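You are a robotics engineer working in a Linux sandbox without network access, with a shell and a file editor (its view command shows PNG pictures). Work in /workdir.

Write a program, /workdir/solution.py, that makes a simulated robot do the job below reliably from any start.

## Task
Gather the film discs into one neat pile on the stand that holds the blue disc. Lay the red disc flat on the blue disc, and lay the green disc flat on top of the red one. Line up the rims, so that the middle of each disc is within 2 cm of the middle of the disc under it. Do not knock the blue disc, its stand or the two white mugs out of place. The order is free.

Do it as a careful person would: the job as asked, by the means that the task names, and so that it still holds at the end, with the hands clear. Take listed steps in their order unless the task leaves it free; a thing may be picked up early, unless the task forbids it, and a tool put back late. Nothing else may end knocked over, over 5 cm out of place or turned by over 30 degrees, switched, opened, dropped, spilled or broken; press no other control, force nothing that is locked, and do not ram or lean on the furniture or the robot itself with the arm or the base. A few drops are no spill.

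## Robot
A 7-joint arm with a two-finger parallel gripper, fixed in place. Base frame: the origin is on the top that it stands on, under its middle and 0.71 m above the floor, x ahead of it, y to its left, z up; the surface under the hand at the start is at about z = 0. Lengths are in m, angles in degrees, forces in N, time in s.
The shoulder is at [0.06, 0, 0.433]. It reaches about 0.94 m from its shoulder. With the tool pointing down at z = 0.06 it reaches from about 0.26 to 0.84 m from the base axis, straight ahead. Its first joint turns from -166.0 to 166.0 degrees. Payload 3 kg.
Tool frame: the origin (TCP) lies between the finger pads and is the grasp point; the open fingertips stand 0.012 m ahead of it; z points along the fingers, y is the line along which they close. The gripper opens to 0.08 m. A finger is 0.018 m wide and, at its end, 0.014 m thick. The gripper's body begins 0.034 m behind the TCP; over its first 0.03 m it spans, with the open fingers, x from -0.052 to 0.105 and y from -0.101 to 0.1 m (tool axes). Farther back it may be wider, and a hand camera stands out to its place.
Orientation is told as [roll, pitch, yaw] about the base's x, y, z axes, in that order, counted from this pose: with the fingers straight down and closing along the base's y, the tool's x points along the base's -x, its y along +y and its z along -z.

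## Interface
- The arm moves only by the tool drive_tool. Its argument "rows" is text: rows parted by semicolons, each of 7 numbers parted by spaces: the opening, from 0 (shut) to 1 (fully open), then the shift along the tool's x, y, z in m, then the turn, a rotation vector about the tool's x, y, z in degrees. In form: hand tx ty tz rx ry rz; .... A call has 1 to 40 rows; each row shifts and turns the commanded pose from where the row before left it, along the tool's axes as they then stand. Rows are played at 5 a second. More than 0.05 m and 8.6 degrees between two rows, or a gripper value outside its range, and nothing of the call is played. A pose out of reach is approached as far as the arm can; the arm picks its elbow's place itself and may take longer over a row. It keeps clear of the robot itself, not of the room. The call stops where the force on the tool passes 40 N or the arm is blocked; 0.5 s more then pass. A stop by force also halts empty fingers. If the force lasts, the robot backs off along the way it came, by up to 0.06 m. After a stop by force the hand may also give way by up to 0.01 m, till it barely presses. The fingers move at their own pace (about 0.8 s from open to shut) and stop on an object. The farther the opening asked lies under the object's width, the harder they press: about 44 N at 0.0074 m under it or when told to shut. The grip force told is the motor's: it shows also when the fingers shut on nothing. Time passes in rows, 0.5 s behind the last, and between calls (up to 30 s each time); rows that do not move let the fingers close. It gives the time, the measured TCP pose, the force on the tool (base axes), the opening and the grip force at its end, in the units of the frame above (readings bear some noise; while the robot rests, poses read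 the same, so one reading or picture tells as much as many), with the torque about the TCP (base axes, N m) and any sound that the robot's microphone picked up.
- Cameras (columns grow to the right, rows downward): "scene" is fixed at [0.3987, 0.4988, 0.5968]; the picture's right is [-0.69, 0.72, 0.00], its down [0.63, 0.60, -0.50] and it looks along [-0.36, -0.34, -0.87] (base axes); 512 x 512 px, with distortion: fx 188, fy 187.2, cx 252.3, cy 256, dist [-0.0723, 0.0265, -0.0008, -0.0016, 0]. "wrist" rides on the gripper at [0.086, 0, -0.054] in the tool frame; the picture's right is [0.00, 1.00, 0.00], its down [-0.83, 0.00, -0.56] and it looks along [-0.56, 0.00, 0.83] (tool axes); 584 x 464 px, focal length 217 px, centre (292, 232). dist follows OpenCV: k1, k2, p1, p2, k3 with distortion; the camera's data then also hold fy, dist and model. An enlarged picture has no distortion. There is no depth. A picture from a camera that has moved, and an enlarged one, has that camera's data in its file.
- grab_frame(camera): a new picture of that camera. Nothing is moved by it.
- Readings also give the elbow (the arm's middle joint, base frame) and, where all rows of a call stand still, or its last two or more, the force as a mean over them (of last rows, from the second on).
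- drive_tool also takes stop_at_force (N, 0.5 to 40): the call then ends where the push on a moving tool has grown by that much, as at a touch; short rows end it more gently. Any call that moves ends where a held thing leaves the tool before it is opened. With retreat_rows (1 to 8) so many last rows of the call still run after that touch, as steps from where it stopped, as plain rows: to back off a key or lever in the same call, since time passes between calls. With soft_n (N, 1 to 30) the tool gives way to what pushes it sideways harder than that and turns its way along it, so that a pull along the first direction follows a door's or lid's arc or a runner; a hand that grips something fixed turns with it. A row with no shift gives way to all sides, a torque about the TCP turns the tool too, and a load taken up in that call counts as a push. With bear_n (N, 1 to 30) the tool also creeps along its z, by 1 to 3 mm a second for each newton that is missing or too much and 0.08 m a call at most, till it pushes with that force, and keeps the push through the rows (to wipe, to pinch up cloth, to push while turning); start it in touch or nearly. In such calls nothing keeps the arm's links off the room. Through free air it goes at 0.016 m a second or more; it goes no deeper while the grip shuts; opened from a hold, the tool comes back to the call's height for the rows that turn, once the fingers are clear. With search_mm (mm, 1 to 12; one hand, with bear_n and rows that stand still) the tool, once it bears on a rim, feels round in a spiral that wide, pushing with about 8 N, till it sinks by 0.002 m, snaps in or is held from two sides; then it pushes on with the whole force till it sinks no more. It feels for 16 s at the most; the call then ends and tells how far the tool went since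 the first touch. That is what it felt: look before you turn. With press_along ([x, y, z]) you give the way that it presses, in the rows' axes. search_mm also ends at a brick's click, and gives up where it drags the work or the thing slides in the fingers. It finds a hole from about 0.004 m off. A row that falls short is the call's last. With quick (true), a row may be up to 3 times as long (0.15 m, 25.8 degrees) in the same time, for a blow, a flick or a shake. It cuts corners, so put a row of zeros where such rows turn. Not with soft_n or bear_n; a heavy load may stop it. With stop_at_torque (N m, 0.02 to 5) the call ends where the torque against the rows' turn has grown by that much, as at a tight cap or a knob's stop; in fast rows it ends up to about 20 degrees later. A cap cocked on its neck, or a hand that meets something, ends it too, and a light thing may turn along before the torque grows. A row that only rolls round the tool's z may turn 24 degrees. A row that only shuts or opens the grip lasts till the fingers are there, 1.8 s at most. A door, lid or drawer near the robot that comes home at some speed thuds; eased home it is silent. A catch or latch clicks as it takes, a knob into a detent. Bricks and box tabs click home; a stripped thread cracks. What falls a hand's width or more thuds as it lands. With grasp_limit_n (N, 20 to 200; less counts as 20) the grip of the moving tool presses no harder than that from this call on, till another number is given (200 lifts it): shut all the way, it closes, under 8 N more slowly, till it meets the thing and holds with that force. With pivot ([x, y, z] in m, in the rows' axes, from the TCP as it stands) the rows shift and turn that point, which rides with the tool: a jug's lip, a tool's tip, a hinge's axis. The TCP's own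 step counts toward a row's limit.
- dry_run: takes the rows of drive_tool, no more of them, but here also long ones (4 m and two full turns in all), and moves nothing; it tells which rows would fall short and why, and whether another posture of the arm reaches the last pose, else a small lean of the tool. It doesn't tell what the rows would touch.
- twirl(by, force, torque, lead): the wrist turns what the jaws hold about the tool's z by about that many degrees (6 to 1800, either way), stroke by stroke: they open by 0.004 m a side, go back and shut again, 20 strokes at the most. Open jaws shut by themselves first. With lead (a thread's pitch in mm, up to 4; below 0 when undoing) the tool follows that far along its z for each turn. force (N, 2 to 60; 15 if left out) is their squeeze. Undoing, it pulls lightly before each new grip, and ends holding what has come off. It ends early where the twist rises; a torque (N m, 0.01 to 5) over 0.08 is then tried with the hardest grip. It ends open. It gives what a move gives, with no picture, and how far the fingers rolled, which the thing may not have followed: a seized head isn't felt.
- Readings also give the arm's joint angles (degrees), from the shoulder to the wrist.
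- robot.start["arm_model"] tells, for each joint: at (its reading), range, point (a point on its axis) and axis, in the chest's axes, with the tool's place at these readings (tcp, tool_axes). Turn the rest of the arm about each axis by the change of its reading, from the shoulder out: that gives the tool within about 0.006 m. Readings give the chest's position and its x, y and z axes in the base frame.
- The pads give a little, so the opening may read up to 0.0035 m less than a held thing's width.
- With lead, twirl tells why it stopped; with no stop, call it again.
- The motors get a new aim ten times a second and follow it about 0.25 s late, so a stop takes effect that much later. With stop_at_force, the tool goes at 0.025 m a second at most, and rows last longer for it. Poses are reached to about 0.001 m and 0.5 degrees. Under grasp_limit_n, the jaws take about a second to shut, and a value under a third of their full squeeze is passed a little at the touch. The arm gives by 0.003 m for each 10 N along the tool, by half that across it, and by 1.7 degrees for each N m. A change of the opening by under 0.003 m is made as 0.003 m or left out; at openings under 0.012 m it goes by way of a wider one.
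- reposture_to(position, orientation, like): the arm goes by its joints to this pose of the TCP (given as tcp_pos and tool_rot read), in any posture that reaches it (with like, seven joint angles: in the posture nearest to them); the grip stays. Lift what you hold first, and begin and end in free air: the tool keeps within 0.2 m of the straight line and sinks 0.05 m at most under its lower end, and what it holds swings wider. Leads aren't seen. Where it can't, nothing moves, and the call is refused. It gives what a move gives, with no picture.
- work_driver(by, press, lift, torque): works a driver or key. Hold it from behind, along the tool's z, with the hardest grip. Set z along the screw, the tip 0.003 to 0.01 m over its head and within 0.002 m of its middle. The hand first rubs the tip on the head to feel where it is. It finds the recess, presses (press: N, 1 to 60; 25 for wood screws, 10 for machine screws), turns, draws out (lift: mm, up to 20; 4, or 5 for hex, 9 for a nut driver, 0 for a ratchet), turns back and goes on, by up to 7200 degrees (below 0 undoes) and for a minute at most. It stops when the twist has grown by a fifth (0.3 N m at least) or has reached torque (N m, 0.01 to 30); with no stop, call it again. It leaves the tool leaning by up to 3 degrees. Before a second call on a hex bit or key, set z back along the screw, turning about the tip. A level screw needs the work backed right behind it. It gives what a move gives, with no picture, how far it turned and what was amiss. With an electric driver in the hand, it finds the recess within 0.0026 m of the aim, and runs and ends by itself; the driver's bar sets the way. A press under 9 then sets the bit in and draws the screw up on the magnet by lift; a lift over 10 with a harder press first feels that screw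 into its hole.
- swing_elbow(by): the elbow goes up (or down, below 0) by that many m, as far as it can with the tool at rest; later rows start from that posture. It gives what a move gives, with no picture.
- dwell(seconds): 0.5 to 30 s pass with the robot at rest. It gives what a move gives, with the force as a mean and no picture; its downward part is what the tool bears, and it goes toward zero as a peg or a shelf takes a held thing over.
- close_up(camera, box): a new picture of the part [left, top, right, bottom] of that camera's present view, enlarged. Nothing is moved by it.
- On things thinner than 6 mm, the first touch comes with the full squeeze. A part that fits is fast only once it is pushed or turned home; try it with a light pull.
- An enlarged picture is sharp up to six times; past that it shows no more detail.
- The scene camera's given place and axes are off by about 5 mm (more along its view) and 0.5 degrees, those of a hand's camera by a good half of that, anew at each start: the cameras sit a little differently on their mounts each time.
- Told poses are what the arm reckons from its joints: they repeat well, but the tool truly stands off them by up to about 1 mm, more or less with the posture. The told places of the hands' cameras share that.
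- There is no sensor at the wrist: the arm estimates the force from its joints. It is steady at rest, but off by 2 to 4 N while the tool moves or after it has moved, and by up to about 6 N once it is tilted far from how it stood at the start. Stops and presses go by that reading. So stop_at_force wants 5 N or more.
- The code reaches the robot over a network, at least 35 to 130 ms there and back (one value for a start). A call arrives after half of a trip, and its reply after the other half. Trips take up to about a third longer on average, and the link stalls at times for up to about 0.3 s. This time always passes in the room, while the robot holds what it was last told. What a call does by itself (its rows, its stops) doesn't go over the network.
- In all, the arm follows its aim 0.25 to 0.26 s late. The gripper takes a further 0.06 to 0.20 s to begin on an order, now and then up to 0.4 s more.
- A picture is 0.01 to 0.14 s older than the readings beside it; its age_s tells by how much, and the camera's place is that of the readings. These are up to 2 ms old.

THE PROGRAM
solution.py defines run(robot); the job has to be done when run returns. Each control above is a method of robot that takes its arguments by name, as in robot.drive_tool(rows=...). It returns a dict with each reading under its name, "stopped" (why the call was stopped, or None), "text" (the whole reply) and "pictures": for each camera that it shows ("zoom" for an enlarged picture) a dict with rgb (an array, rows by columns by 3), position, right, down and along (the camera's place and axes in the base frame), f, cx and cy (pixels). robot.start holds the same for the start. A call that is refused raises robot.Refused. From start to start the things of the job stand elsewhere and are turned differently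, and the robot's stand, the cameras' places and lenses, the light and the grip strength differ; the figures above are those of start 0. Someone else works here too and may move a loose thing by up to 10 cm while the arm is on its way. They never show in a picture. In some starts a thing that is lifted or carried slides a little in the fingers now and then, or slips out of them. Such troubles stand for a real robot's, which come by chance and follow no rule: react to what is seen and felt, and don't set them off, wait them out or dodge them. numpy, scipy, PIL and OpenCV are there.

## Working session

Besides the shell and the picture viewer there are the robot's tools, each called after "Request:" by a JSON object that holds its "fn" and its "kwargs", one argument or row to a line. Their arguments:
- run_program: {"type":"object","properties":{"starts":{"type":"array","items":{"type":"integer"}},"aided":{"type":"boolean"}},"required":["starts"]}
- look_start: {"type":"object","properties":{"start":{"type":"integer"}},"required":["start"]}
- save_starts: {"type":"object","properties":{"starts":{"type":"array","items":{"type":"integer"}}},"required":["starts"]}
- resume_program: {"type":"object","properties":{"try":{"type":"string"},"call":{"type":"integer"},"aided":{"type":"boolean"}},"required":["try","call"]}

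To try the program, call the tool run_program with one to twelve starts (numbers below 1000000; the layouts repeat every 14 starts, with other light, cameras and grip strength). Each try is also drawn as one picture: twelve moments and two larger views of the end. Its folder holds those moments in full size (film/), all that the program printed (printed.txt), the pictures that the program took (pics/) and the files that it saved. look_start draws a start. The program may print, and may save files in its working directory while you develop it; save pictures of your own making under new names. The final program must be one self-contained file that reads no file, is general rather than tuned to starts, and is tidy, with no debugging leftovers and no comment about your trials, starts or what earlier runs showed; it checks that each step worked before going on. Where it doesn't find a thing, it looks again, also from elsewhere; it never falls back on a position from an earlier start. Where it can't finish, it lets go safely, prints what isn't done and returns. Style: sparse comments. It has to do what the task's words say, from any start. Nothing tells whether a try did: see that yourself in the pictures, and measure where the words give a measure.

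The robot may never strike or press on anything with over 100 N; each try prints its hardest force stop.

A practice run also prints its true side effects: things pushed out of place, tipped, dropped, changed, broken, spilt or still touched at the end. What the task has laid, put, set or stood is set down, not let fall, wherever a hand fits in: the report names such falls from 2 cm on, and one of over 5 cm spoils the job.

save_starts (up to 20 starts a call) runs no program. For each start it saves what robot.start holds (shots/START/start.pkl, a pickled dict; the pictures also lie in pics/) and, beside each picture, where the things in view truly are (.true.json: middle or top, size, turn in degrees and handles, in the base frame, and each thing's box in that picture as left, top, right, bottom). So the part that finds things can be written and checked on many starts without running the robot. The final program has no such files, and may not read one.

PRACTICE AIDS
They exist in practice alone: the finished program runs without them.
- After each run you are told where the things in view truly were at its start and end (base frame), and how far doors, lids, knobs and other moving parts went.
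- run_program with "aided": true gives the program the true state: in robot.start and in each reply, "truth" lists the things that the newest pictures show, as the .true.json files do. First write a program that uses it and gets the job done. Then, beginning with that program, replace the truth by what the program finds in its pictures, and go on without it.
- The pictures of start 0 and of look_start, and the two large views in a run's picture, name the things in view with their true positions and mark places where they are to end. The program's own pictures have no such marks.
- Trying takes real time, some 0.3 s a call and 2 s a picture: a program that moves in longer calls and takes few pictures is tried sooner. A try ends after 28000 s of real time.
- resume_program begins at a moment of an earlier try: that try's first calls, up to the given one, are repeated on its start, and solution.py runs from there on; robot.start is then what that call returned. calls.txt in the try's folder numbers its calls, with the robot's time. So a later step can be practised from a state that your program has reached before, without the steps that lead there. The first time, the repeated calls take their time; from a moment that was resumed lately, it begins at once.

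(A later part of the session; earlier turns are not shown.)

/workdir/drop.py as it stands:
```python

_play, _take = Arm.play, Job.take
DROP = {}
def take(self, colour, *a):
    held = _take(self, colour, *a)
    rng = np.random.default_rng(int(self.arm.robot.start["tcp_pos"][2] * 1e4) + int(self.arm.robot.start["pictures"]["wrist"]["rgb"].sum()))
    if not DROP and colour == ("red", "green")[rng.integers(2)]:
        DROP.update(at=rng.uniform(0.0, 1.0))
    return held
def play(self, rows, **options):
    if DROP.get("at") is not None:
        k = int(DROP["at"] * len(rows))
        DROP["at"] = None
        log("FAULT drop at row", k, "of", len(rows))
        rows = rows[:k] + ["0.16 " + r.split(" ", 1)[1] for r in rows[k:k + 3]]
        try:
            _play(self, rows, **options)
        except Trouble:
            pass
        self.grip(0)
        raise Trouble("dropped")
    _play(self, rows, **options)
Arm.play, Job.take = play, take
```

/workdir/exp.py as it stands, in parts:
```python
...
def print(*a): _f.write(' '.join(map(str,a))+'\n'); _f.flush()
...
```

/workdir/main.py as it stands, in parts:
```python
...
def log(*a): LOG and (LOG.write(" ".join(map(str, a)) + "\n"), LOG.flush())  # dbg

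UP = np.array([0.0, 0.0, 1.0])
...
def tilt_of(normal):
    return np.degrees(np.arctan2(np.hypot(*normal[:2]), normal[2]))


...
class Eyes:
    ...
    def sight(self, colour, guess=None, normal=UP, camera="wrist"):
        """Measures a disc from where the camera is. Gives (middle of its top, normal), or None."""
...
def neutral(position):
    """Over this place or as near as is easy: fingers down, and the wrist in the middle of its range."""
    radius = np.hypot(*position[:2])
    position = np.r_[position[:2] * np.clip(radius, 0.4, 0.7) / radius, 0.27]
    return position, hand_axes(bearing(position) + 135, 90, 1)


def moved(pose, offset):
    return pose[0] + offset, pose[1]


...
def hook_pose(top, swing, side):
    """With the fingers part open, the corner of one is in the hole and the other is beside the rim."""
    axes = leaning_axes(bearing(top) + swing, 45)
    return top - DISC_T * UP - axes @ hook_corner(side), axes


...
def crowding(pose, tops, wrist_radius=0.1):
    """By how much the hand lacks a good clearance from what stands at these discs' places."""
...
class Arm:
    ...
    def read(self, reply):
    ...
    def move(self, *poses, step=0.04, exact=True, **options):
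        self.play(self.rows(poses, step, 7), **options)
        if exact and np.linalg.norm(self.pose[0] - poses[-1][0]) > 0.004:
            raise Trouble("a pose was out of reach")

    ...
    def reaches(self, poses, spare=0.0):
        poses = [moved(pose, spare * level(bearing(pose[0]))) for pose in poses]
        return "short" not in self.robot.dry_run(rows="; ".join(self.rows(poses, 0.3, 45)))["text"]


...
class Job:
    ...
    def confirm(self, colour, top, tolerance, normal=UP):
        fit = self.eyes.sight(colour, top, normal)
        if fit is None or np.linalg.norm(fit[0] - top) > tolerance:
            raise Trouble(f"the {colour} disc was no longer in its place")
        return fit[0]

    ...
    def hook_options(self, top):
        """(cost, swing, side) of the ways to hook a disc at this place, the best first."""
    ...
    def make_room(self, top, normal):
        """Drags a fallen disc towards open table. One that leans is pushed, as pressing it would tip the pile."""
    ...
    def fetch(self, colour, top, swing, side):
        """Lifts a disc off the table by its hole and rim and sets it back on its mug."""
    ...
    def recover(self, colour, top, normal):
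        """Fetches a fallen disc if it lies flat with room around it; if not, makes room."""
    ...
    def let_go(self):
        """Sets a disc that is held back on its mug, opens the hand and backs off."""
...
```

```bash
cd /workdir && for d in runs/051_start*; do echo -n "${d#runs/051_}: "; grep -E "^inspect|TROUBLE|nudge|!!" $d/log.txt | awk '/^inspect/{ if ($4<60) printf "[%s %s %s] ", $4,$6,$8; else printf "| "} /nudge/{for(i=1;i<=NF;i++) if($i=="lean") printf "n%s ", $(i+1)} /TROUBLE/{printf "T(%s) ", $0} /!!/{printf "!! "}'; echo; done | cut -c1-330
```

```text
start0: | [6.0 10.5 30.1] n0 [8.2 10.1 8.5] n0 [0.4 0.1 2.1] | [6.8 9.0 18.3] n0 [0.8 0.1 3.4] 
start1: | !! T(TROUBLE the arm was stopped (stopped in row 9: the held thing left the tool; the commanded pose is now the measured one)) [-26.1 0.1 152.5] | [7.8 10.5 18.4] n0 [0.9 0.1 2.0] | [7.4 9.3 17.5] n0 [1.0 0.2 2.8] 
start12: | [7.7 10.7 17.4] n12 [0.8 0.1 3.1] | [4.5 9.3 31.8] n12 [8.3 9.7 1.7] n12 [1.2 0.2 11.6] 
start13: | [7.8 10.8 18.7] n0 [1.3 0.1 4.0] | [4.1 9.2 26.2] n0 [0.8 0.3 5.0] 
start3: | [6.1 10.5 24.5] n24 [8.7 10.7 8.6] n0 [0.0 0.1 4.1] | [7.6 8.7 10.7] n0 [0.5 0.1 0.7] 
start4: | [9.3 10.8 10.7] n0 [0.4 0.1 1.6] | [6.7 9.0 19.9] n0 [0.9 0.1 1.6] 
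start6: | [7.5 10.7 17.5] n0 [0.5 0.1 1.7] | [4.9 9.0 25.7] n12 [7.6 9.0 2.4] n12 [0.6 0.1 8.3] 
start8: | [6.3 10.8 24.2] n0 [0.1 0.0 0.2] | [3.3 8.7 31.7] n24 [7.2 9.6 8.1] n0 [6.5 9.2 3.9] n12 [0.9 0.1 12.9] 
```

```bash
cd /workdir && grep -v '# dbg$' main.py > solution.py && (python -m pyflakes solution.py 2>&1 | head; python - <<'EOF'
import ast,re
src=open('solution.py').read(); t=ast.parse(src)
names=[n.name for n in ast.walk(t) if isinstance(n,(ast.FunctionDef,ast.ClassDef))]+[x.id for n in t.body if isinstance(n,ast.Assign) for tt in n.targets for x in ast.walk(tt) if isinstance(x,ast.Name)]
print('unused', [n for n in names if len(re.findall(r'\b'+n+r'\b',src))<2])
print('long', [(i+1,len(l)) for i,l in enumerate(src.split('\n')) if len(l)>118], len(src.split('\n')))
EOF
sed -n '1,35p' solution.py; sed -n '/^class Arm/,$p' solution.py)
```

```text
python3.13: No module named pyflakes
unused ['run']
long [(706, 121)] 844
"""Takes the red and then the green film disc off their mugs and piles them on the blue disc.

A disc is pinched by its overhanging rim. Its far edge is set on the pile, and the lower finger
then lets the near edge down, so that the hole passes over the stand's spindle. A disc that has
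fallen is lifted by its hole and rim and set back on its mug.
"""
from contextlib import suppress
from itertools import product

import cv2
import numpy as np
from scipy.ndimage import map_coordinates
from scipy.optimize import least_squares
from scipy.spatial.transform import Rotation

UP = np.array([0.0, 0.0, 1.0])
TOOL_AT_REST = np.diag([-1.0, 1.0, -1.0])
DISC_R, LABEL_R, HUB_R, HOLE_R, DISC_T = 0.06, 0.0585, 0.01875, 0.0075, 0.002
BARE = "bare"  # the face without a label
FULL_OPENING, PART_OPENING = 0.08, 0.06
PICK_DIP, LAY_DIP = 8, 29  # degrees by which the fingers point below the level
GRASP_R = 0.051  # TCP to the disc's middle; any deeper and the lower finger meets the mug
LANDING = 0.053  # where the far edge is set down, from the pile's middle; beyond the rim it would slide off
FAR_EDGE = 0.058  # where it is pushed to, so that the hole meets the spindle
RUN_UP = 0.008  # between the fingers and the rim that they are to push
PAD_CORNER = np.array([-0.009, 0.0, -0.005])
HAND_BALLS = [(0, 0.065, -0.07, 0.042), (0, -0.065, -0.07, 0.042), (0, 0, -0.07, 0.052),
              (0.08, 0, -0.07, 0.045), (0, 0, -0.15, 0.055)]  # x, y, z in the tool frame, and radius


class Trouble(Exception):
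    pass


def unit(v):
class Arm:
    def __init__(self, robot):
        self.robot = robot
        self.opening = 1.0
        self.holding = False
        self.squeeze = 0.0
        self.read(robot.start)

    def read(self, reply):
        turn = Rotation.from_euler("xyz", reply["tool_rot"], degrees=True).as_matrix()
        self.pose = np.array(reply["tcp_pos"], float), turn @ TOOL_AT_REST
        self.joints = reply["joint angles"]
        force, parted = reply["grasp_force"], reply["grip_width"] > 0.00005
        # A disc can sink wholly into the pads, but the squeeze then stays higher than on nothing.
        self.holding = force > 8 and (parted or self.holding and force > 0.89 * self.squeeze)
        if parted:
            self.squeeze = force

    def rows(self, poses, step, turn):
        rows = []
        position, axes = self.pose
        for goal, goal_axes in poses:
            spin = Rotation.from_matrix(axes.T @ goal_axes).as_rotvec()
            count = int(max(np.linalg.norm(goal - position) / step, np.degrees(np.linalg.norm(spin)) / turn)) + 1
            for _ in range(count):
                row = np.r_[self.opening, (goal - position) @ axes / count, np.degrees(spin) / count]
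                rows.append(" ".join(f"{value:.5f}" for value in row))
                axes = axes @ Rotation.from_rotvec(spin / count).as_matrix()
            position, axes = goal, goal_axes
        return rows

    def play(self, rows, **options):
        for first in range(0, len(rows), 40):
            reply = self.robot.drive_tool(rows="; ".join(rows[first:first + 40]), **options)
            self.read(reply)
            if reply["stopped"]:
                raise Trouble(f"the arm was stopped ({reply['stopped']})")

    def move(self, *poses, step=0.04, exact=True, **options):
        self.play(self.rows(poses, step, 7), **options)
        if exact and np.linalg.norm(self.pose[0] - poses[-1][0]) > 0.004:
            raise Trouble("a pose was out of reach")

    def shift(self, offset, step=0.002, **options):
        self.move(moved(self.pose, offset), step=step, **options)

    def grip(self, width, **options):
        self.opening = width / FULL_OPENING
        self.play([f"{self.opening:.4f} 0 0 0 0 0 0"] * (1 if width else 3), **options)

    def unwind(self):
        """Brings the elbow back up and the wrist straight, if they have wandered."""
        if max(abs(self.joints[2]), abs(self.joints[4])) > 40:
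            position, axes = moved(neutral(self.pose[0]), 0.07 * UP)
            self.move((position, self.pose[1]), exact=False)
            angles = Rotation.from_matrix(axes @ TOOL_AT_REST).as_euler("xyz", degrees=True)
            with suppress(self.robot.Refused):
                self.read(self.robot.reposture_to(position=position.tolist(), orientation=angles.tolist(),
                                                  like=[float(bearing(position)), 20, 0, 110, 0, 50, -42]))

    def reaches(self, poses, spare=0.0):
        poses = [moved(pose, spare * level(bearing(pose[0]))) for pose in poses]
        return "short" not in self.robot.dry_run(rows="; ".join(self.rows(poses, 0.3, 45)))["text"]


# The job

class Job:
    def __init__(self, robot):
        self.arm = Arm(robot)
        self.eyes = Eyes(robot, self.arm.pose)
        self.mugs = {}
        self.pile = None
        self.off_spindle = np.zeros(3)
        self.tried = []
        self.way_back = None

    def spindle(self):
        return self.pile - self.off_spindle

    def rise(self):
        """Goes up and points the fingers down."""
        position, axes = self.arm.pose
        high = np.r_[(position - 0.02 * axes[:, 2])[:2], max(position[2], 0.24)]
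        self.arm.move((high, axes), neutral(high), exact=False)
        self.arm.unwind()

    def find(self, colour):
        """Looks for a disc from here, with the scene camera, and then from other places."""
        fit = self.eyes.spot(colour) or self.eyes.spot(colour, "scene")
        for heading, radius in ((50, 0.5), (85, 0.5), (85, 0.7), (50, 0.7), (15, 0.7), (15, 0.45), (-30, 0.5)):
            if fit is None:
                self.arm.move(above(radius * level(heading) + 0.18 * UP), exact=False)
                fit = self.eyes.spot(colour)
        if fit is None:
            raise Trouble(f"the {colour} disc was not found")
        return fit[0]

    def inspect(self, colour):
        """Measures a disc from above."""
        top = self.eyes.tops[colour]
        for _ in range(4):
            self.arm.move(above(np.r_[top[:2], max(top[2], 0.06)]), exact=False)
            fit = self.eyes.sight(colour, top)
            if fit and apart(fit[0], top) < 0.04:
                return fit
            top = fit[0] if fit else self.find(colour)
        raise Trouble(f"the {colour} disc could not be measured")

    def lay_path(self, heading, side):
        pose = lay_pose(self.pile, heading, side, np.array([0, 0, GRASP_R]), 0)
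        back = moved(pose, -0.04 * level(heading) - 0.01 * UP)
        return [moved(pose, 0.13 * UP), pose, back, moved(back, 0.15 * UP)]

    def lay_options(self, side):
        """(cost, heading) of the ways to come at the pile, the best first."""
        headings = [(swing, bearing(self.pile) + side * swing) for swing in range(15, 76, 10)]
        return sorted((crowding(self.lay_path(heading, side)[2], self.mugs.values()) + 0.0003 * abs(swing - 44),
                       heading) for swing, heading in headings)

    def plan(self, colour, top):
        """(heading, side) for taking and for laying that keep clear and are in reach, and poses between."""
        handles = handle_headings(self.eyes.last_view, top)
        others = [self.pile] + [place for name, place in self.mugs.items() if name != colour]
        turn = -1 if self.eyes.faces[colour] == BARE else 1
        options = []
        for side in (-1, 1):
            lays = self.lay_options(turn * side)[:3]
            for swing in range(35, 76, 10):
                heading = bearing(top) + side * swing
                cost = crowding(pick_poses(top, heading, side)[2], others) + 0.0003 * abs(swing - 49)
                cost += 0.02 * (turn * side > 0) + 0.015 * self.tried.count((colour, side, swing))
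                cost += any(level(handle) @ level(heading) < -0.8 for handle in handles)
                options += [(cost + more, side, swing, lay) for more, lay in lays]
        between = [neutral((top + self.pile) / 2)] if turn < 0 else []
        for cost, side, swing, lay in sorted(options):
            heading = bearing(top) + side * swing
            poses = pick_poses(top, heading, side)
            if self.arm.reaches(poses + [moved(poses[-1], 0.11 * UP)] + between + self.lay_path(lay, turn * side)):
                self.tried.append((colour, side, swing))
                return (heading, side), (lay, turn * side), between
        raise Trouble(f"the {colour} disc is out of reach")

    def confirm(self, colour, top, tolerance, normal=UP):
        fit = self.eyes.sight(colour, top, normal)
        if fit is None or np.linalg.norm(fit[0] - top) > tolerance:
            raise Trouble(f"the {colour} disc was no longer in its place")
        return fit[0]

    def take(self, colour, top, heading, side):
        """Pinches the disc and lifts it. Gives its middle in the tool frame."""
        arm = self.arm
        arm.opening = PART_OPENING / FULL_OPENING
        for stage, step, tolerance in ((0, 0.04, 0.02), (1, 0.04, 0.02), (2, 0.04, None), (3, 0.015, 0.005)):
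            grasp = pick_poses(top, heading, side)[stage]
            arm.move(grasp, step=step)
            if tolerance and self.eyes.faces[colour] != BARE:  # the bare face is a mirror from the side
                top = self.confirm(colour, top, tolerance)
        self.mugs[colour], self.way_back = top, (grasp, 0.11)
        arm.grip(0)
        self.eyes.moves[colour] += 1
        if not arm.holding:
            raise Trouble(f"the fingers missed the {colour} disc")
        position, axes = arm.pose
        arm.shift(0.11 * UP, step=0.02)
        return np.array([(top - position) @ axes[:, 0], 0, GRASP_R + 0.002])

    def sight_pile(self, under):
        """Measures the pile with a disc in the hand, from elsewhere too if need be."""
        start = self.arm.pose
        for offset in ([0, 0, 0], [0, 0, 0.08], [-0.08, 0, 0.12], [0, -0.08, 0.12]):
            if any(offset):
                self.arm.move(moved(start, offset), exact=False)
            fit = self.eyes.sight(under, self.pile)
            if fit and tilt_of(fit[1]) < 3:
                self.pile = fit[0]
                return
        raise Trouble(f"the {under} disc was not found lying on the stand")

    def aim(self, under, heading, side, known):
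        """Brings the disc's far edge down to just over the pile. Gives the heading and the disc's middle."""
        arm, held, stage = self.arm, known, 0
        for _ in range(12):
            gap, step = ((0.13, 0.04), (0.025, 0.02), (0.008, 0.005))[stage]
            pile, last = self.pile, held
            arm.move(lay_pose(pile, heading, side, held, gap), step=step)
            if not arm.holding:
                raise Trouble("the disc slipped out of the fingers")
            if stage < 2:
                self.sight_pile(under)
            if apart(self.pile, pile) > 0.03:
                ways = (way for _, way in self.lay_options(side) if arm.reaches(self.lay_path(way, side)))
                heading, stage = next(ways, heading), 0
                continue
            if stage > 0:
                held, sure = self.eyes.held(known)
                known = held if sure else known
            if stage == 2 and np.linalg.norm(held - last) < 0.002:
                arm.move(lay_pose(pile, heading, side, held, 0.003), step=step)
                return heading, held
            stage = min(stage + 1, 2)
        raise Trouble("the disc could not be lined up with the pile")

    def lower(self, colour, heading, held):
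        """Lets the near edge down on the lower finger and draws the finger out. Gives the disc's offset."""
        arm, spindle, ahead, left = self.arm, self.spindle(), level(heading), level(heading + 90)
        arm.grip(0.016)
        arm.shift(-max(0.057 - held[2], 0) * arm.pose[1][:, 2])
        for width, tilt, edge in ((0.06, np.radians(16), LANDING), (0.08, np.radians(11), FAR_EDGE)):
            arm.grip(width)
            guess = spindle + (edge - DISC_R * np.cos(tilt)) * ahead + (DISC_R * np.sin(tilt) + DISC_T) * UP
            fit = self.eyes.sight(colour, guess, np.sin(tilt) * ahead + np.cos(tilt) * UP)
            if fit and fit[1] @ ahead > 0.1:
                middle = fit[0] - DISC_T / 2 * fit[1] - spindle
                short, aside = FAR_EDGE - middle @ ahead - DISC_R * fit[1][2], middle @ left
                push = np.clip(short, 0, 0.014) * ahead - np.clip(1.6 * aside, -0.008, 0.008) * left
                if np.linalg.norm(push) > 0.002:
                    arm.shift(push)
        self.clear_rim(ahead)
        self.eyes.tops[colour] = spindle + DISC_T * UP
        fit = self.eyes.sight(colour, spindle + DISC_T * UP)
        threaded = fit and tilt_of(fit[1]) < 2 and apart(fit[0], spindle) < 0.004
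        return (fit[0] - spindle) * [1, 1, 0] if threaded else np.zeros(3)

    def clear_rim(self, ahead):
        """Takes the lower finger down till the spindle holds the disc, then round the pile's rim and out."""
        position, axes = self.arm.pose
        tip = position + axes @ [0, -np.sign(axes[2, 1]) * FULL_OPENING / 2, 0.012] - self.pile
        lowest = self.eyes.tops["blue"][2] + 0.008 - self.pile[2]  # any lower and the hand meets the table
        for height, behind in ((0.0135, 0), (0.012, 0.056), (lowest, 0.056 + 0.55 * (0.012 - lowest))):
            shift = min(height - tip[2], 0) * UP - max(tip @ ahead + behind, 0) * ahead
            self.arm.move((position + shift, axes), step=0.002)
        self.arm.shift(-0.02 * ahead)

    def slide(self, strokes, **options):
        """Slides a disc with the shut fingers, by the first (pose, shift) that is in reach."""
        arm = self.arm
        for start, shift in strokes:
            way_in = [neutral(arm.pose[0]), moved(start, 0.12 * UP), moved(start, 0.02 * UP)]
            if arm.reaches(way_in + [start, moved(start, shift)], spare=0.015):
                break
        else:
            raise Trouble("the disc has fallen where the hand can't get at it")
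        arm.opening = 0
        arm.move(*way_in)
        with suppress(Trouble):
            arm.move(start, step=0.005, stop_at_force=12)
            arm.shift(shift, step=min(np.linalg.norm(shift) / 10, 0.005), stop_at_force=12, **options)
        back = moved(arm.pose, 0.012 * UP if options else 0.003 * UP - RUN_UP * unit(shift))
        arm.move(back, moved(back, 0.14 * UP), exact=False)
        arm.grip(FULL_OPENING)

    def nudge(self, top, normal):
        """Pushes a disc that rests on the spindle's tip by its rim, so that it drops over the spindle."""
        spindle = self.spindle()
        way = unit((spindle - top - 0.04 * normal) * [1, 1, 0])  # the spindle is uphill
        shift = (RUN_UP + max(apart(top, spindle), 0.005)) * way
        height = np.clip(lowest_edge(top, normal) - 0.003, spindle[2] - 0.015, spindle[2] - 0.007)
        self.slide((pose, shift) for pose in push_poses(top, way, height))

    def hook_options(self, top):
        """(cost, swing, side) of the ways to hook a disc at this place, the best first."""
        things = [self.pile, *self.mugs.values()]
        options = []
        for side, swing in product((-1, 1), range(0, -91, -30)):
            pose = hook_pose(top, swing, side)
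            room = min(apart(pose[0] + side * 0.04 * pose[1][:, 1], thing) for thing in things)
            options.append((crowding(pose, things, 0.155) + max(0.1 - room, 0) + 0.00005 * abs(swing + 25), swing, side))
        return sorted(options)

    def make_room(self, top, normal):
        """Drags a fallen disc towards open table. One that leans is pushed, as pressing it would tip the pile."""
        mugs, flat = list(self.mugs.values()), tilt_of(normal) < 3
        touches = sorted(drag_poses(top), key=lambda pose: crowding(pose, mugs) - 0.1 * apart(pose[0], self.pile))
        strokes = []
        for way, distance in product(map(level, range(0, 360, 15)), (0.06, 0.11)):
            shifts, end = np.outer([0, 0.25, 0.5, 1], distance * way), top + distance * way
            if any(apart(top + shift, thing) < min(0.13, apart(top, thing)) - 0.001
                   for shift, thing in product(shifts, mugs + [self.pile])):
                continue
            cost = self.hook_options(end)[0][0] + 0.1 * max(0.18 - apart(end, self.pile), 0)
            cost += 0.15 * abs(np.hypot(*end[:2]) - 0.55)
            for pose in touches[:20] if flat else push_poses(top, way, lowest_edge(top, normal) + 0.001):
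                path = [moved(pose, shift) for shift in shifts]
                crowded = max(crowding(stop, mugs) for stop in path)
                if crowded < 0.012 and min(apart(stop[0], self.pile) for stop in path) > 0.09:
                    strokes.append((cost + crowded, (pose, shifts[-1])))
        strokes = [stroke for _, stroke in sorted(strokes, key=lambda item: item[0])[:60]]
        self.slide(strokes, **({"bear_n": 5} if flat else {}))

    def feel_for_hole(self, pose, side):
        """Dabs the finger across the hole, which is hardly wider, till it sinks in."""
        arm, highest = self.arm, -np.inf
        for aside in (0.003, 0, -0.0007, 0.0007, -0.0014, 0.0014, -0.0021, 0.0021, 0):
            spot = moved(pose, aside * pose[1][:, 1])
            arm.move(moved(spot, 0.008 * UP), step=0.005, exact=False)
            arm.move(moved(spot, -0.0015 * UP), step=0.002, exact=False)
            height = (arm.pose[0] + arm.pose[1] @ hook_corner(side))[2]
            if height < highest - 0.0008:
                return
            highest = max(highest, height)

    def fetch(self, colour, top, swing, side):
        """Lifts a disc off the table by its hole and rim and sets it back on its mug."""
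        arm, pose = self.arm, hook_pose(top, swing, side)
        arm.opening = PART_OPENING / FULL_OPENING
        arm.move(neutral(arm.pose[0]), moved(pose, 0.14 * UP), exact=False)
        arm.move(moved(pose, 0.04 * UP), step=0.02)
        fit = self.eyes.sight(colour, top)  # the fingers may hide too much of it
        if fit and apart(fit[0], top) > 0.01:
            raise Trouble(f"the {colour} disc was no longer in its place")
        pose = hook_pose(fit[0] if fit else top, swing, side)
        self.eyes.moves[colour] += 1
        arm.move(moved(pose, 0.008 * UP), step=0.005, stop_at_force=10)
        self.feel_for_hole(pose, side)
        self.way_back = hook_pose(self.mugs[colour], -25, side), 0.025
        arm.grip(0.044, grasp_limit_n=20)
        if not arm.holding:
            raise Trouble(f"the finger missed the hole of the {colour} disc")
        arm.shift(0.02 * UP, step=0.004, exact=False)
        self.let_go()

    def recover(self, colour, top, normal):
        """Fetches a fallen disc if it lies flat with room around it; if not, makes room."""
        for cost, swing, side in self.hook_options(top):
            pose = hook_pose(top, swing, side)
            way_in = [neutral(self.arm.pose[0]), moved(pose, 0.14 * UP), pose]
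            if cost < 0.008 and tilt_of(normal) < 3 and self.arm.reaches(way_in, spare=0.02):
                return self.fetch(colour, top, swing, side)
        self.make_room(top, normal)

    def let_go(self):
        """Sets a disc that is held back on its mug, opens the hand and backs off."""
        arm = self.arm
        if arm.holding:
            pose, clearance = self.way_back
            over = moved(pose, clearance * UP)
            with suppress(Trouble):
                arm.move(moved(arm.pose, max(over[0][2] - arm.pose[0][2], 0) * UP), over, step=0.015, exact=False)
        if arm.holding:
            with suppress(Trouble):
                arm.move(moved(pose, 0.001 * UP), step=0.005, stop_at_force=10)
        if arm.opening * FULL_OPENING < PART_OPENING:
            arm.grip(PART_OPENING, grasp_limit_n=200)
        if arm.pose[0][2] < 0.16:
            arm.shift(-0.03 * arm.pose[1][:, 2], step=0.01, exact=False)

    def transfer(self, colour, under, top):
        """Brings a disc from its mug to the pile, label up. Gives its offset from the spindle."""
        pick, (heading, side), between = self.plan(colour, top)
        held = self.take(colour, top, *pick)
        if between:
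            self.arm.move(*between)
            self.eyes.faces[colour] = colour
            self.way_back = pick_poses(top, 2 * bearing(top) - pick[0], side)[-1], 0.11
        return self.lower(colour, *self.aim(under, heading, side, held))

    def pile_up(self, colour, under):
        """Looks where the disc is and does what that calls for, till it lies flat on the pile."""
        offset, troubles = np.zeros(3), []
        for steps_left in range(14, -1, -1):
            top, normal = self.inspect(colour)
            height = top[2] - self.pile[2] - DISC_T
            if apart(top, self.pile) < 0.02 and tilt_of(normal) < 2.5 and abs(height) < 0.004:
                self.pile, self.off_spindle = top, offset
                return
            if not steps_left:
                break
            try:
                if tilt_of(normal) < 5 and height > 0.04:
                    offset = self.transfer(colour, under, top)
                elif apart(top, self.pile) < 0.055:
                    self.nudge(top, normal)
                else:
                    self.recover(colour, top, normal)
            except Trouble as trouble:
                troubles.append(str(trouble))
                if troubles.count(str(trouble)) == 4:
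                    raise
                self.let_go()
            self.rise()
        raise Trouble(f"the {colour} disc does not lie flat on the pile")

    def survey(self):
        self.mugs = {colour: self.find(colour) for colour in ("red", "green")}
        self.find("blue")
        self.pile = self.inspect("blue")[0]


def run(robot):
    job = Job(robot)
    to_do = [("red", "blue"), ("green", "red")]
    try:
        job.survey()
        while to_do:
            job.pile_up(*to_do[0])
            to_do.pop(0)
        print("The red and the green disc lie flat on the blue one.")
    except (Trouble, robot.Refused) as trouble:
        print("Not done:", " and ".join(f"the {a} disc on the {b} one" for a, b in to_do), f"({trouble}).")
        for step in (job.let_go, job.rise):
            try:
                step()
            except (Trouble, robot.Refused) as trouble:
                print(f"While letting go: {trouble}.")
```

```bash
cd /workdir && python - <<'EOF'
s=open('main.py').read()
a=s.index('    def recover('); b=s.index('    def let_go(')
s=s[:a]+'''    def recover(self, colour, top, normal):
        """Fetches a fallen disc if it lies flat with room around it; if not, makes room."""
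        ways = [(swing, side) for cost, swing, side in self.hook_options(top) if cost < 0.008 and tilt_of(normal) < 3]
        for way in sorted(ways, key=self.tried.count):
            pose = hook_pose(top, *way)
            log("   option hook", way)  # dbg
            if self.arm.reaches([neutral(self.arm.pose[0]), moved(pose, 0.14 * UP), pose], spare=0.02):
                self.tried.append(way)
                return self.fetch(colour, top, *way)
        self.make_room(top, normal)

'''+s[b:]
s=s.replace('''            options.append((crowding(pose, things, 0.155) + max(0.1 - room, 0) + 0.00005 * abs(swing + 25), swing, side))
''','''            cost = crowding(pose, things, 0.155) + max(0.1 - room, 0) + 0.00005 * abs(swing + 25)
            options.append((cost, swing, side))
''')
s=s.replace('''    def confirm(self, colour, top, tolerance, normal=UP):
        fit = self.eyes.sight(colour, top, normal)
''','''    def confirm(self, colour, top, tolerance):
        fit = self.eyes.sight(colour, top)
''')
open('main.py','w').write(s)
EOF
grep -n "confirm(" main.py; cat main.py drop.py > solution.py
```

```text
610:    def confirm(self, colour, top, tolerance):
624:                top = self.confirm(colour, top, tolerance)
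```

Request:
{"fn": "run_program", "kwargs": {
  "starts": [1,3,4,5,10,12,13,16],
  "aided": true
}}

```text
start 1: the program ran to its end; ended at 401 s after 280 calls; force stops 1, the hardest at 40 N; side effects: disc tipped; disc was dropped, not set down; film disc was let fall 9 cm into its place; picture: runs/052_start1/film.png
truly, at the start (base frame, m): film disc middle [0.038, 0.74, 0.096], turned -45.0 degrees; film disc middle [0.438, 0.552, 0.023], turned -45.0 degrees; film disc middle [0.516, 0.262, 0.096], turned -45.0 degrees; first disc stand middle [0.438, 0.552, 0.017], turned -45.0 degrees; mug middle [0.529, 0.274, 0.048], turned 45.0 degrees; mug middle [0.051, 0.752, 0.048], turned 45.0 degrees
truly, at the end (base frame, m): film disc middle [0.244, 0.557, 0.001], turned -76.0 degrees; film disc middle [0.437, 0.551, 0.023], turned -92.0 degrees; film disc middle [0.516, 0.262, 0.096], turned -45.0 degrees; first disc stand middle [0.438, 0.552, 0.017], turned -45.0 degrees; mug middle [0.051, 0.752, 0.048], turned 45.0 degrees
Not done: the red disc on the blue one and the green disc on the red one (the red disc does not lie flat on the pile).

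start 3: the program ran to its end; ended at 208 s after 201 calls; force stops 0; side effects: none; picture: runs/052_start3/film.png
truly, at the start (base frame, m): film disc middle [0.206, 0.643, 0.096], turned -45.0 degrees; film disc middle [0.438, 0.622, 0.023], turned -45.0 degrees; film disc middle [0.516, 0.332, 0.096], turned -45.0 degrees; mug middle [0.529, 0.345, 0.048], turned 45.0 degrees; first disc stand middle [0.438, 0.622, 0.017], turned -45.0 degrees; mug middle [0.218, 0.655, 0.048], turned 45.0 degrees
truly, at the end (base frame, m): film disc middle [0.439, 0.622, 0.024], turned -46.0 degrees; film disc middle [0.439, 0.622, 0.023], turned -45.0 degrees; film disc middle [0.438, 0.622, 0.026], turned 61.0 degrees; first disc stand middle [0.438, 0.622, 0.017], turned -45.0 degrees; mug middle [0.218, 0.655, 0.048], turned 45.0 degrees; mug middle [0.529, 0.345, 0.048], turned 46.0 degrees
The red and the green disc lie flat on the blue one.

start 4: the program ran to its end; ended at 161 s after 179 calls; force stops 0; side effects: none; picture: runs/052_start4/film.png
truly, at the start (base frame, m): film disc middle [0.175, 0.6, 0.096], turned -45.0 degrees; film disc middle [0.544, 0.587, 0.023], turned -45.0 degrees; film disc middle [0.622, 0.297, 0.096], turned -45.0 degrees; mug middle [0.635, 0.31, 0.048], turned 45.0 degrees
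truly, at the end (base frame, m): film disc middle [0.545, 0.589, 0.024], turned -56.0 degrees; film disc middle [0.544, 0.587, 0.023], turned -45.0 degrees; film disc middle [0.545, 0.588, 0.026], turned -122.0 degrees; first disc stand middle [0.544, 0.587, 0.017], turned -45.0 degrees; mug middle [0.635, 0.312, 0.048], turned 45.0 degrees; mug middle [0.188, 0.612, 0.048], turned 45.0 degrees
The red and the green disc lie flat on the blue one.

start 5: the program ran to its end; ended at 270 s after 247 calls; force stops 0; side effects: none; picture: runs/052_start5/film.png
truly, at the start (base frame, m): film disc middle [0.061, 0.485, 0.096], turned -45.0 degrees; film disc middle [0.474, 0.516, 0.023], turned -45.0 degrees; film disc middle [0.551, 0.226, 0.096], turned -45.0 degrees; mug middle [0.073, 0.498, 0.048], turned 45.0 degrees
truly, at the end (base frame, m): film disc middle [0.472, 0.518, 0.024], turned -60.0 degrees; film disc middle [0.473, 0.519, 0.023], turned -47.0 degrees; film disc middle [0.471, 0.518, 0.026], turned 157.0 degrees; first disc stand middle [0.473, 0.517, 0.017], turned -45.0 degrees; mug middle [0.564, 0.239, 0.048], turned 45.0 degrees; mug middle [0.073, 0.498, 0.048], turned 45.0 degrees
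The red and the green disc lie flat on the blue one.

start 10: the program ran to its end; ended at 51 s after 59 calls; force stops 0; side effects: disc tipped; disc was pushed out of place; disc was dropped, not set down; disc doesn't lie flat; film disc was let fall 17 cm into its place; picture: runs/052_start10/film.png
truly, at the start (base frame, m): film disc middle [0.036, 0.812, 0.096], turned -45.0 degrees; film disc middle [0.474, 0.587, 0.023], turned -45.0 degrees; film disc middle [0.551, 0.297, 0.096], turned -45.0 degrees; mug middle [0.564, 0.31, 0.048], turned 45.0 degrees; first disc stand middle [0.474, 0.587, 0.017], turned -45.0 degrees
truly, at the end (base frame, m): film disc middle [0.407, 0.623, 0.016], turned -104.0 degrees; film disc middle [0.421, 0.604, 0.018], turned -52.0 degrees; film disc middle [0.551, 0.297, 0.096], turned -45.0 degrees; first disc stand middle [0.474, 0.587, 0.017], turned -45.0 degrees; mug middle [0.564, 0.31, 0.048], turned 45.0 degrees
Not done: the red disc on the blue one and the green disc on the red one (the disc has fallen where the hand can't get at it).

start 12: the program ran to its end; ended at 65 s after 300 calls; force stops 0; side effects: disc was dropped, not set down; picture: runs/052_start12/film.png
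truly, at the start (base frame, m): film disc middle [0.123, 0.726, 0.096], turned -45.0 degrees; film disc middle [0.509, 0.552, 0.023], turned -45.0 degrees; film disc middle [0.587, 0.262, 0.096], turned -45.0 degrees; mug middle [0.135, 0.738, 0.048], turned 45.0 degrees
truly, at the end (base frame, m): film disc middle [0.611, 0.641, 0.001], turned -31.0 degrees; film disc middle [0.508, 0.55, 0.023], turned -44.0 degrees; film disc middle [0.587, 0.262, 0.096], turned -45.0 degrees; first disc stand middle [0.509, 0.552, 0.017], turned -45.0 degrees; mug middle [0.599, 0.275, 0.048], turned 45.0 degrees
Not done: the red disc on the blue one and the green disc on the red one (the disc has fallen where the hand can't get at it).

start 13: the program ran to its end; ended at 248 s after 232 calls; force stops 0; side effects: none; picture: runs/052_start13/film.png
truly, at the start (base frame, m): film disc middle [0.092, 0.587, 0.096], turned -45.0 degrees; film disc middle [0.438, 0.552, 0.023], turned -45.0 degrees; film disc middle [0.516, 0.262, 0.096], turned -45.0 degrees; mug middle [0.104, 0.6, 0.048], turned 45.0 degrees
truly, at the end (base frame, m): film disc middle [0.438, 0.552, 0.024], turned -71.0 degrees; film disc middle [0.438, 0.552, 0.023], turned -45.0 degrees; film disc middle [0.438, 0.551, 0.026], turned -162.0 degrees; first disc stand middle [0.438, 0.552, 0.017], turned -45.0 degrees; mug middle [0.529, 0.274, 0.048], turned 45.0 degrees; mug middle [0.104, 0.6, 0.048], turned 45.0 degrees
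The red and the green disc lie flat on the blue one.

start 16: the program ran to its end; ended at 225 s after 203 calls; force stops 0; side effects: none; picture: runs/052_start16/film.png
truly, at the start (base frame, m): film disc middle [0.06, 0.626, 0.096], turned -45.0 degrees; film disc middle [0.438, 0.622, 0.023], turned -45.0 degrees; film disc middle [0.516, 0.333, 0.096], turned -45.0 degrees; mug middle [0.073, 0.638, 0.048], turned 45.0 degrees
truly, at the end (base frame, m): film disc middle [0.439, 0.622, 0.024], turned -66.0 degrees; film disc middle [0.438, 0.623, 0.023], turned -45.0 degrees; film disc middle [0.438, 0.622, 0.026], turned -91.0 degrees; first disc stand middle [0.438, 0.622, 0.017], turned -45.0 degrees; mug middle [0.529, 0.345, 0.048], turned 45.0 degrees; mug middle [0.073, 0.638, 0.048], turned 45.0 degrees
The red and the green disc lie flat on the blue one.
```

```bash
cd /workdir && for s in 1 10 12 5; do echo "== $s"; grep -E "^inspect|TROUBLE|FAULT|nudge|hook|!!|joints now" runs/052_start$s/log.txt | sed -E 's/ +/ /g; s/^!! (clock: [0-9.]+ \| tcp_pos: [^|]*).*(stopped in[^;]*|out of reach.{0,90}|heard[^|]*).*/!! \1 \2/; s/inspect (red|green) height//' | cut -c1-150 | uniq | tr '\n' ';' | cut -c1-3000; echo; done; grep -c "joints now" runs/052_*/log.txt; grep -h -B1 "joints now" runs/052_*/log.txt | head -6
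```

```text
== 1
 70.3 tilt 0.1 apart 442.3 red 5.6;FAULT drop at row 8 of 11;!! clock: 18.7 | tcp_pos: [0.3935, 0.5446, 0.2119]  heard: thud;TROUBLE dropped; -10.5 tilt 14.0 apart 96.4 bare 32.3; nudge {} [508.7 645.6 17.7] lean 12 [ 28.5 -106.3 0. ]; -28.2 tilt 0.5 apart 127.2 bare 58.5; nudge {'bear_n': 5} [597. 507. 15.9] lean 0 [ -28.5 -106.3 0. ]; -28.3 tilt 0.4 apart 159.4 bare 84.6; nudge {'bear_n': 5} [565.4 454.7 15.8] lean 0 [-95.3 -55. 0. ]; -28.5 tilt 0.5 apart 162.0 bare 109.5; nudge {'bear_n': 5} [441.8 395.1 15.6] lean 0 [-52. -30. 0.]; -28.8 tilt 0.5 apart 178.7 bare 132.2; option hook (-30, -1);!! clock: 146.6 | tcp_pos: [0.4309, 0.4076, 0.0153]  stopped in row 4: the force on the tool passed its limit at 40 N (the readings are from after the;TROUBLE the arm was stopped (stopped in row 4: the force on the tool passed its limit at 40 N (the readings are from after the stop); the commanded po; -28.7 tilt 0.5 apart 179.1 bare 155.2; option hook (-90, 1); hooked 0.0486 17.8;!! clock: 172.7 | tcp_pos: [0.4156, 0.3475, 0.1325]  stopped in row 7: the held thing left the tool; -28.9 tilt 1.0 apart 159.4 bare 180.3; nudge {'bear_n': 5} [427.5 364.2 15.2] lean 0 [-58. -15.5 0. ]; -28.1 tilt 0.2 apart 168.7 bare 201.8; option hook (0, -1); option hook (-60, 1); hooked 0.0485 18.7;!! clock: 224.5 | tcp_pos: [0.384, 0.3793, 0.1367]  stopped in row 10: the held thing left the tool; -28.5 tilt 0.8 apart 141.8 bare 232.9; option hook (-30, 1); hooked 0.049 17.9;!! clock: 249.9 | tcp_pos: [0.4148, 0.3788, 0.0223]  stopped in row 3: the held thing left the tool;TROUBLE the arm was stopped (stopped in row 3: the held thing left the tool; the commanded pose is now the measured one); -28.5 tilt 0.5 apart 143.1 bare 259.4; option hook (0, -1); option hook (-30, 1); hooked 0.0486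 18.1;!! clock: 277.5 | tcp_pos: [0.4189, 0.3757, 0.0325]  stopped in row 6: the held thing left the tool;TROUBLE the arm was stopped (stopped in row 6: the held thing left the tool; the commanded pose is now the measured one); -28.6 tilt 0.4 apart 146.3 bare 286.8; option hook (0, -1); option hook (-60, 1); hooked 0.0486 17.3;!! clock: 308.6 | tcp_pos: [0.249, 0.5351, 0.1349]  stopped in row 23: the held thing left the tool; -27.9 tilt 0.2 apart 188.8 bare 320.6; option hook (0, -1); hooked 0.0486 17.5;!! clock: 346.0 | tcp_pos: [0.212, 0.5686, 0.0339]  stopped in row 6: the held thing left the tool;TROUBLE the arm was stopped (stopped in row 6: the held thing left the tool; the commanded pose is now the measured one); joints now [75.0, 7.3, 0.2, 123.6, -0.2, 49.1, -44.9]; -28.3 tilt 0.2 apart 196.5 bare 360.4; option hook (0, 1); hooked 0.0485 18.4;!! clock: 384.8 | tcp_pos: [0.2765, 0.5448, 0.102]  stopped in row 5: the held thing left the tool; joints now [68.1, 7.0, 0.0, 124.0, -0.2, 49.1, -44.9]; -27.8 tilt 0.1 apart 194.1 bare 398.7;

== 10
 70.2 tilt 0.1 apart 491.2 red 6.2;FAULT drop at row 10 of 12;!! clock: 20.2 | tcp_pos: [0.4287, 0.5781, 0.2074]  heard: thud;TROUBLE dropped; -9.3 tilt 14.7 apart 74.7 bare 35.3;TROUBLE the disc has fallen where the hand can't get at it; -9.3 tilt 14.8 apart 75.1 bare 39.7;TROUBLE the disc has fallen where the hand can't get at it; -9.2 tilt 14.8 apart 75.0 bare 44.3;TROUBLE the disc has fallen where the hand can't get at it; -9.4 tilt 14.8 apart 75.1 bare 48.7;TROUBLE the disc has fallen where the hand can't get at it;

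== 12
 70.5 tilt 0.2 apart 422.4 red 7.8;FAULT drop at row 4 of 11;!! clock: 21.2 | tcp_pos: [0.3242, 0.6011, 0.2143]  heard: thud;TROUBLE dropped;!! clock: 36.5 | tcp_pos: [0.5844, 0.6142, 0.2319]  out of reach, approached as far as the arm can: row 11 (row 11: the arm is stretched; short by 0.0; -23.0 tilt 0.2 apart 135.5 red 36.5; option hook (-90, -1);TROUBLE the disc has fallen where the hand can't get at it;!! clock: 44.0 | tcp_pos: [0.5847, 0.612, 0.2312]  out of reach, approached as far as the arm can: row 7 (row 7: the arm is stretched; short by 0.009 ; -23.2 tilt 0.2 apart 135.6 red 44.0; option hook (-90, -1);TROUBLE the disc has fallen where the hand can't get at it;!! clock: 51.5 | tcp_pos: [0.5847, 0.6131, 0.2316]  out of reach, approached as far as the arm can: row 7 (row 7: the arm is stretched; short by 0.009; -23.3 tilt 0.2 apart 135.7 red 51.5; option hook (-90, -1);TROUBLE the disc has fallen where the hand can't get at it;!! clock: 59.5 | tcp_pos: [0.5837, 0.6125, 0.2316]  out of reach, approached as far as the arm can: row 7 (row 7: the arm is stretched; short by 0.01 ; -23.3 tilt 0.1 apart 135.7 red 59.5; option hook (-90, -1);TROUBLE the disc has fallen where the hand can't get at it;

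== 5
 70.4 tilt 0.1 apart 411.4 red 7.4; 0.3 tilt 0.1 apart 1.2 red 50.4; 69.4 tilt 0.0 apart 300.3 green 53.1;FAULT drop at row 4 of 7;!! clock: 66.6 | tcp_pos: [0.4295, 0.5037, 0.211]  heard: thud;TROUBLE dropped; -26.8 tilt 0.2 apart 178.8 bare 77.2; nudge {'bear_n': 5} [602.6 396.9 15.2] lean 0 [-106.3 -28.5 0. ]; -27.0 tilt 0.2 apart 172.6 bare 103.6; option hook (-90, 1); hooked 0.0437 0.1;TROUBLE the finger missed the hole of the green disc; -26.7 tilt 0.1 apart 173.3 bare 144.2; option hook (-90, 1); hooked 0.0429 0.7;TROUBLE the finger missed the hole of the green disc; -26.8 tilt 0.0 apart 175.2 bare 185.1; option hook (-90, 1); hooked 0.0486 16.5; 67.6 tilt 0.1 apart 299.6 bare 219.0; joints now [52.0, 13.8, 5.0, 114.5, -1.5, 51.8, -44.1]; 1.2 tilt 0.1 apart 0.8 green 269.5;

runs/052_start1/log.txt:2
runs/052_start10/log.txt:0
runs/052_start12/log.txt:0
runs/052_start13/log.txt:1
runs/052_start16/log.txt:0
runs/052_start3/log.txt:0
runs/052_start4/log.txt:0
runs/052_start5/log.txt:1
   joints [16.4, 27.8, 60.1, 124.4, -34.3, 46.3, -21.5]
   joints now [75.0, 7.3, 0.2, 123.6, -0.2, 49.1, -44.9]
--
   joints [-5.8, 60.6, 83.0, 121.1, -66.9, 69.7, -3.7]
   joints now [68.1, 7.0, 0.0, 124.0, -0.2, 49.1, -44.9]
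--
```

View /workdir/runs/052_start10/film.png

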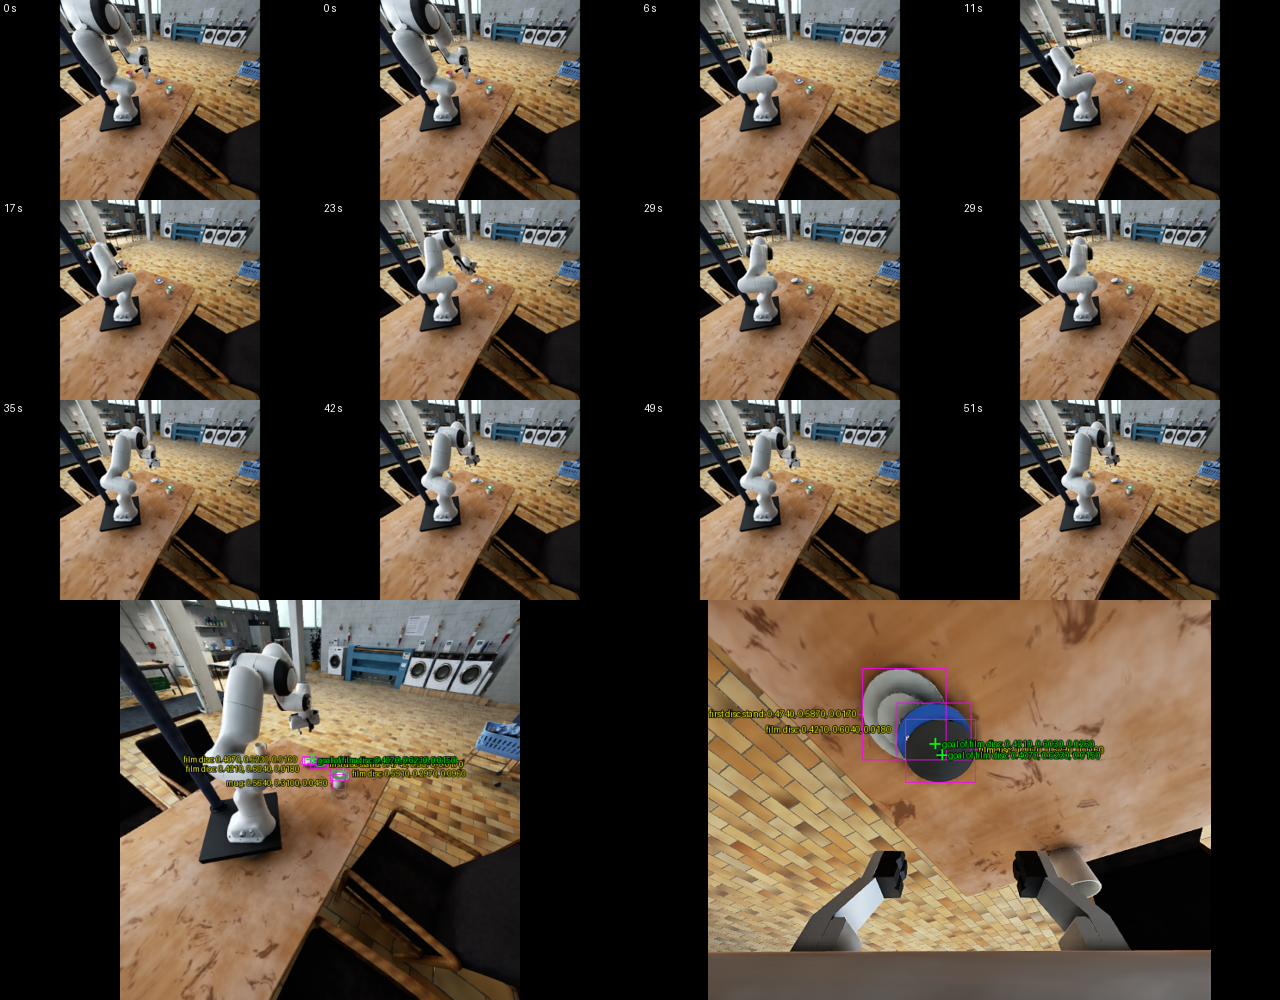

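```bash
cd /workdir && python - <<'EOF'
s=open('main.py').read()
s=s.replace('''BARE = "bare"''','''STAND_HEIGHT = 0.022
BARE = "bare"''',1)
s=s.replace('''    def hook_options(self, top):''','''    def on_table(self, top):
        """Moves the last sighting along its line of sight to the height of a disc that lies on the table."""
        eye, height = self.eyes.last_view.pos, self.eyes.tops["blue"][2] - STAND_HEIGHT
        return eye + (top - eye) * (height - eye[2]) / (top[2] - eye[2])

    def hook_options(self, top):''')
s=s.replace("pose = hook_pose(fit[0] if fit else top, swing, side)","pose = hook_pose(self.on_table(fit[0]) if fit else top, swing, side)")
s=s.replace('''        ways = [(swing, side) for cost, swing, side in self.hook_options(top) if cost < 0.008 and tilt_of(normal) < 3]
''','''        ways = []
        if tilt_of(normal) < 3:
            top = self.on_table(top)
            ways = [(swing, side) for cost, swing, side in self.hook_options(top) if cost < 0.008]
''')
s=s.replace("arm.move(moved(spot, -0.0015 * UP), step=0.002, exact=False)","arm.move(moved(spot, -0.002 * UP), step=0.002, exact=False, stop_at_force=20)")
open('main.py','w').write(s)
EOF
cat main.py drop.py > solution.py
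```

```text
(no output)
```

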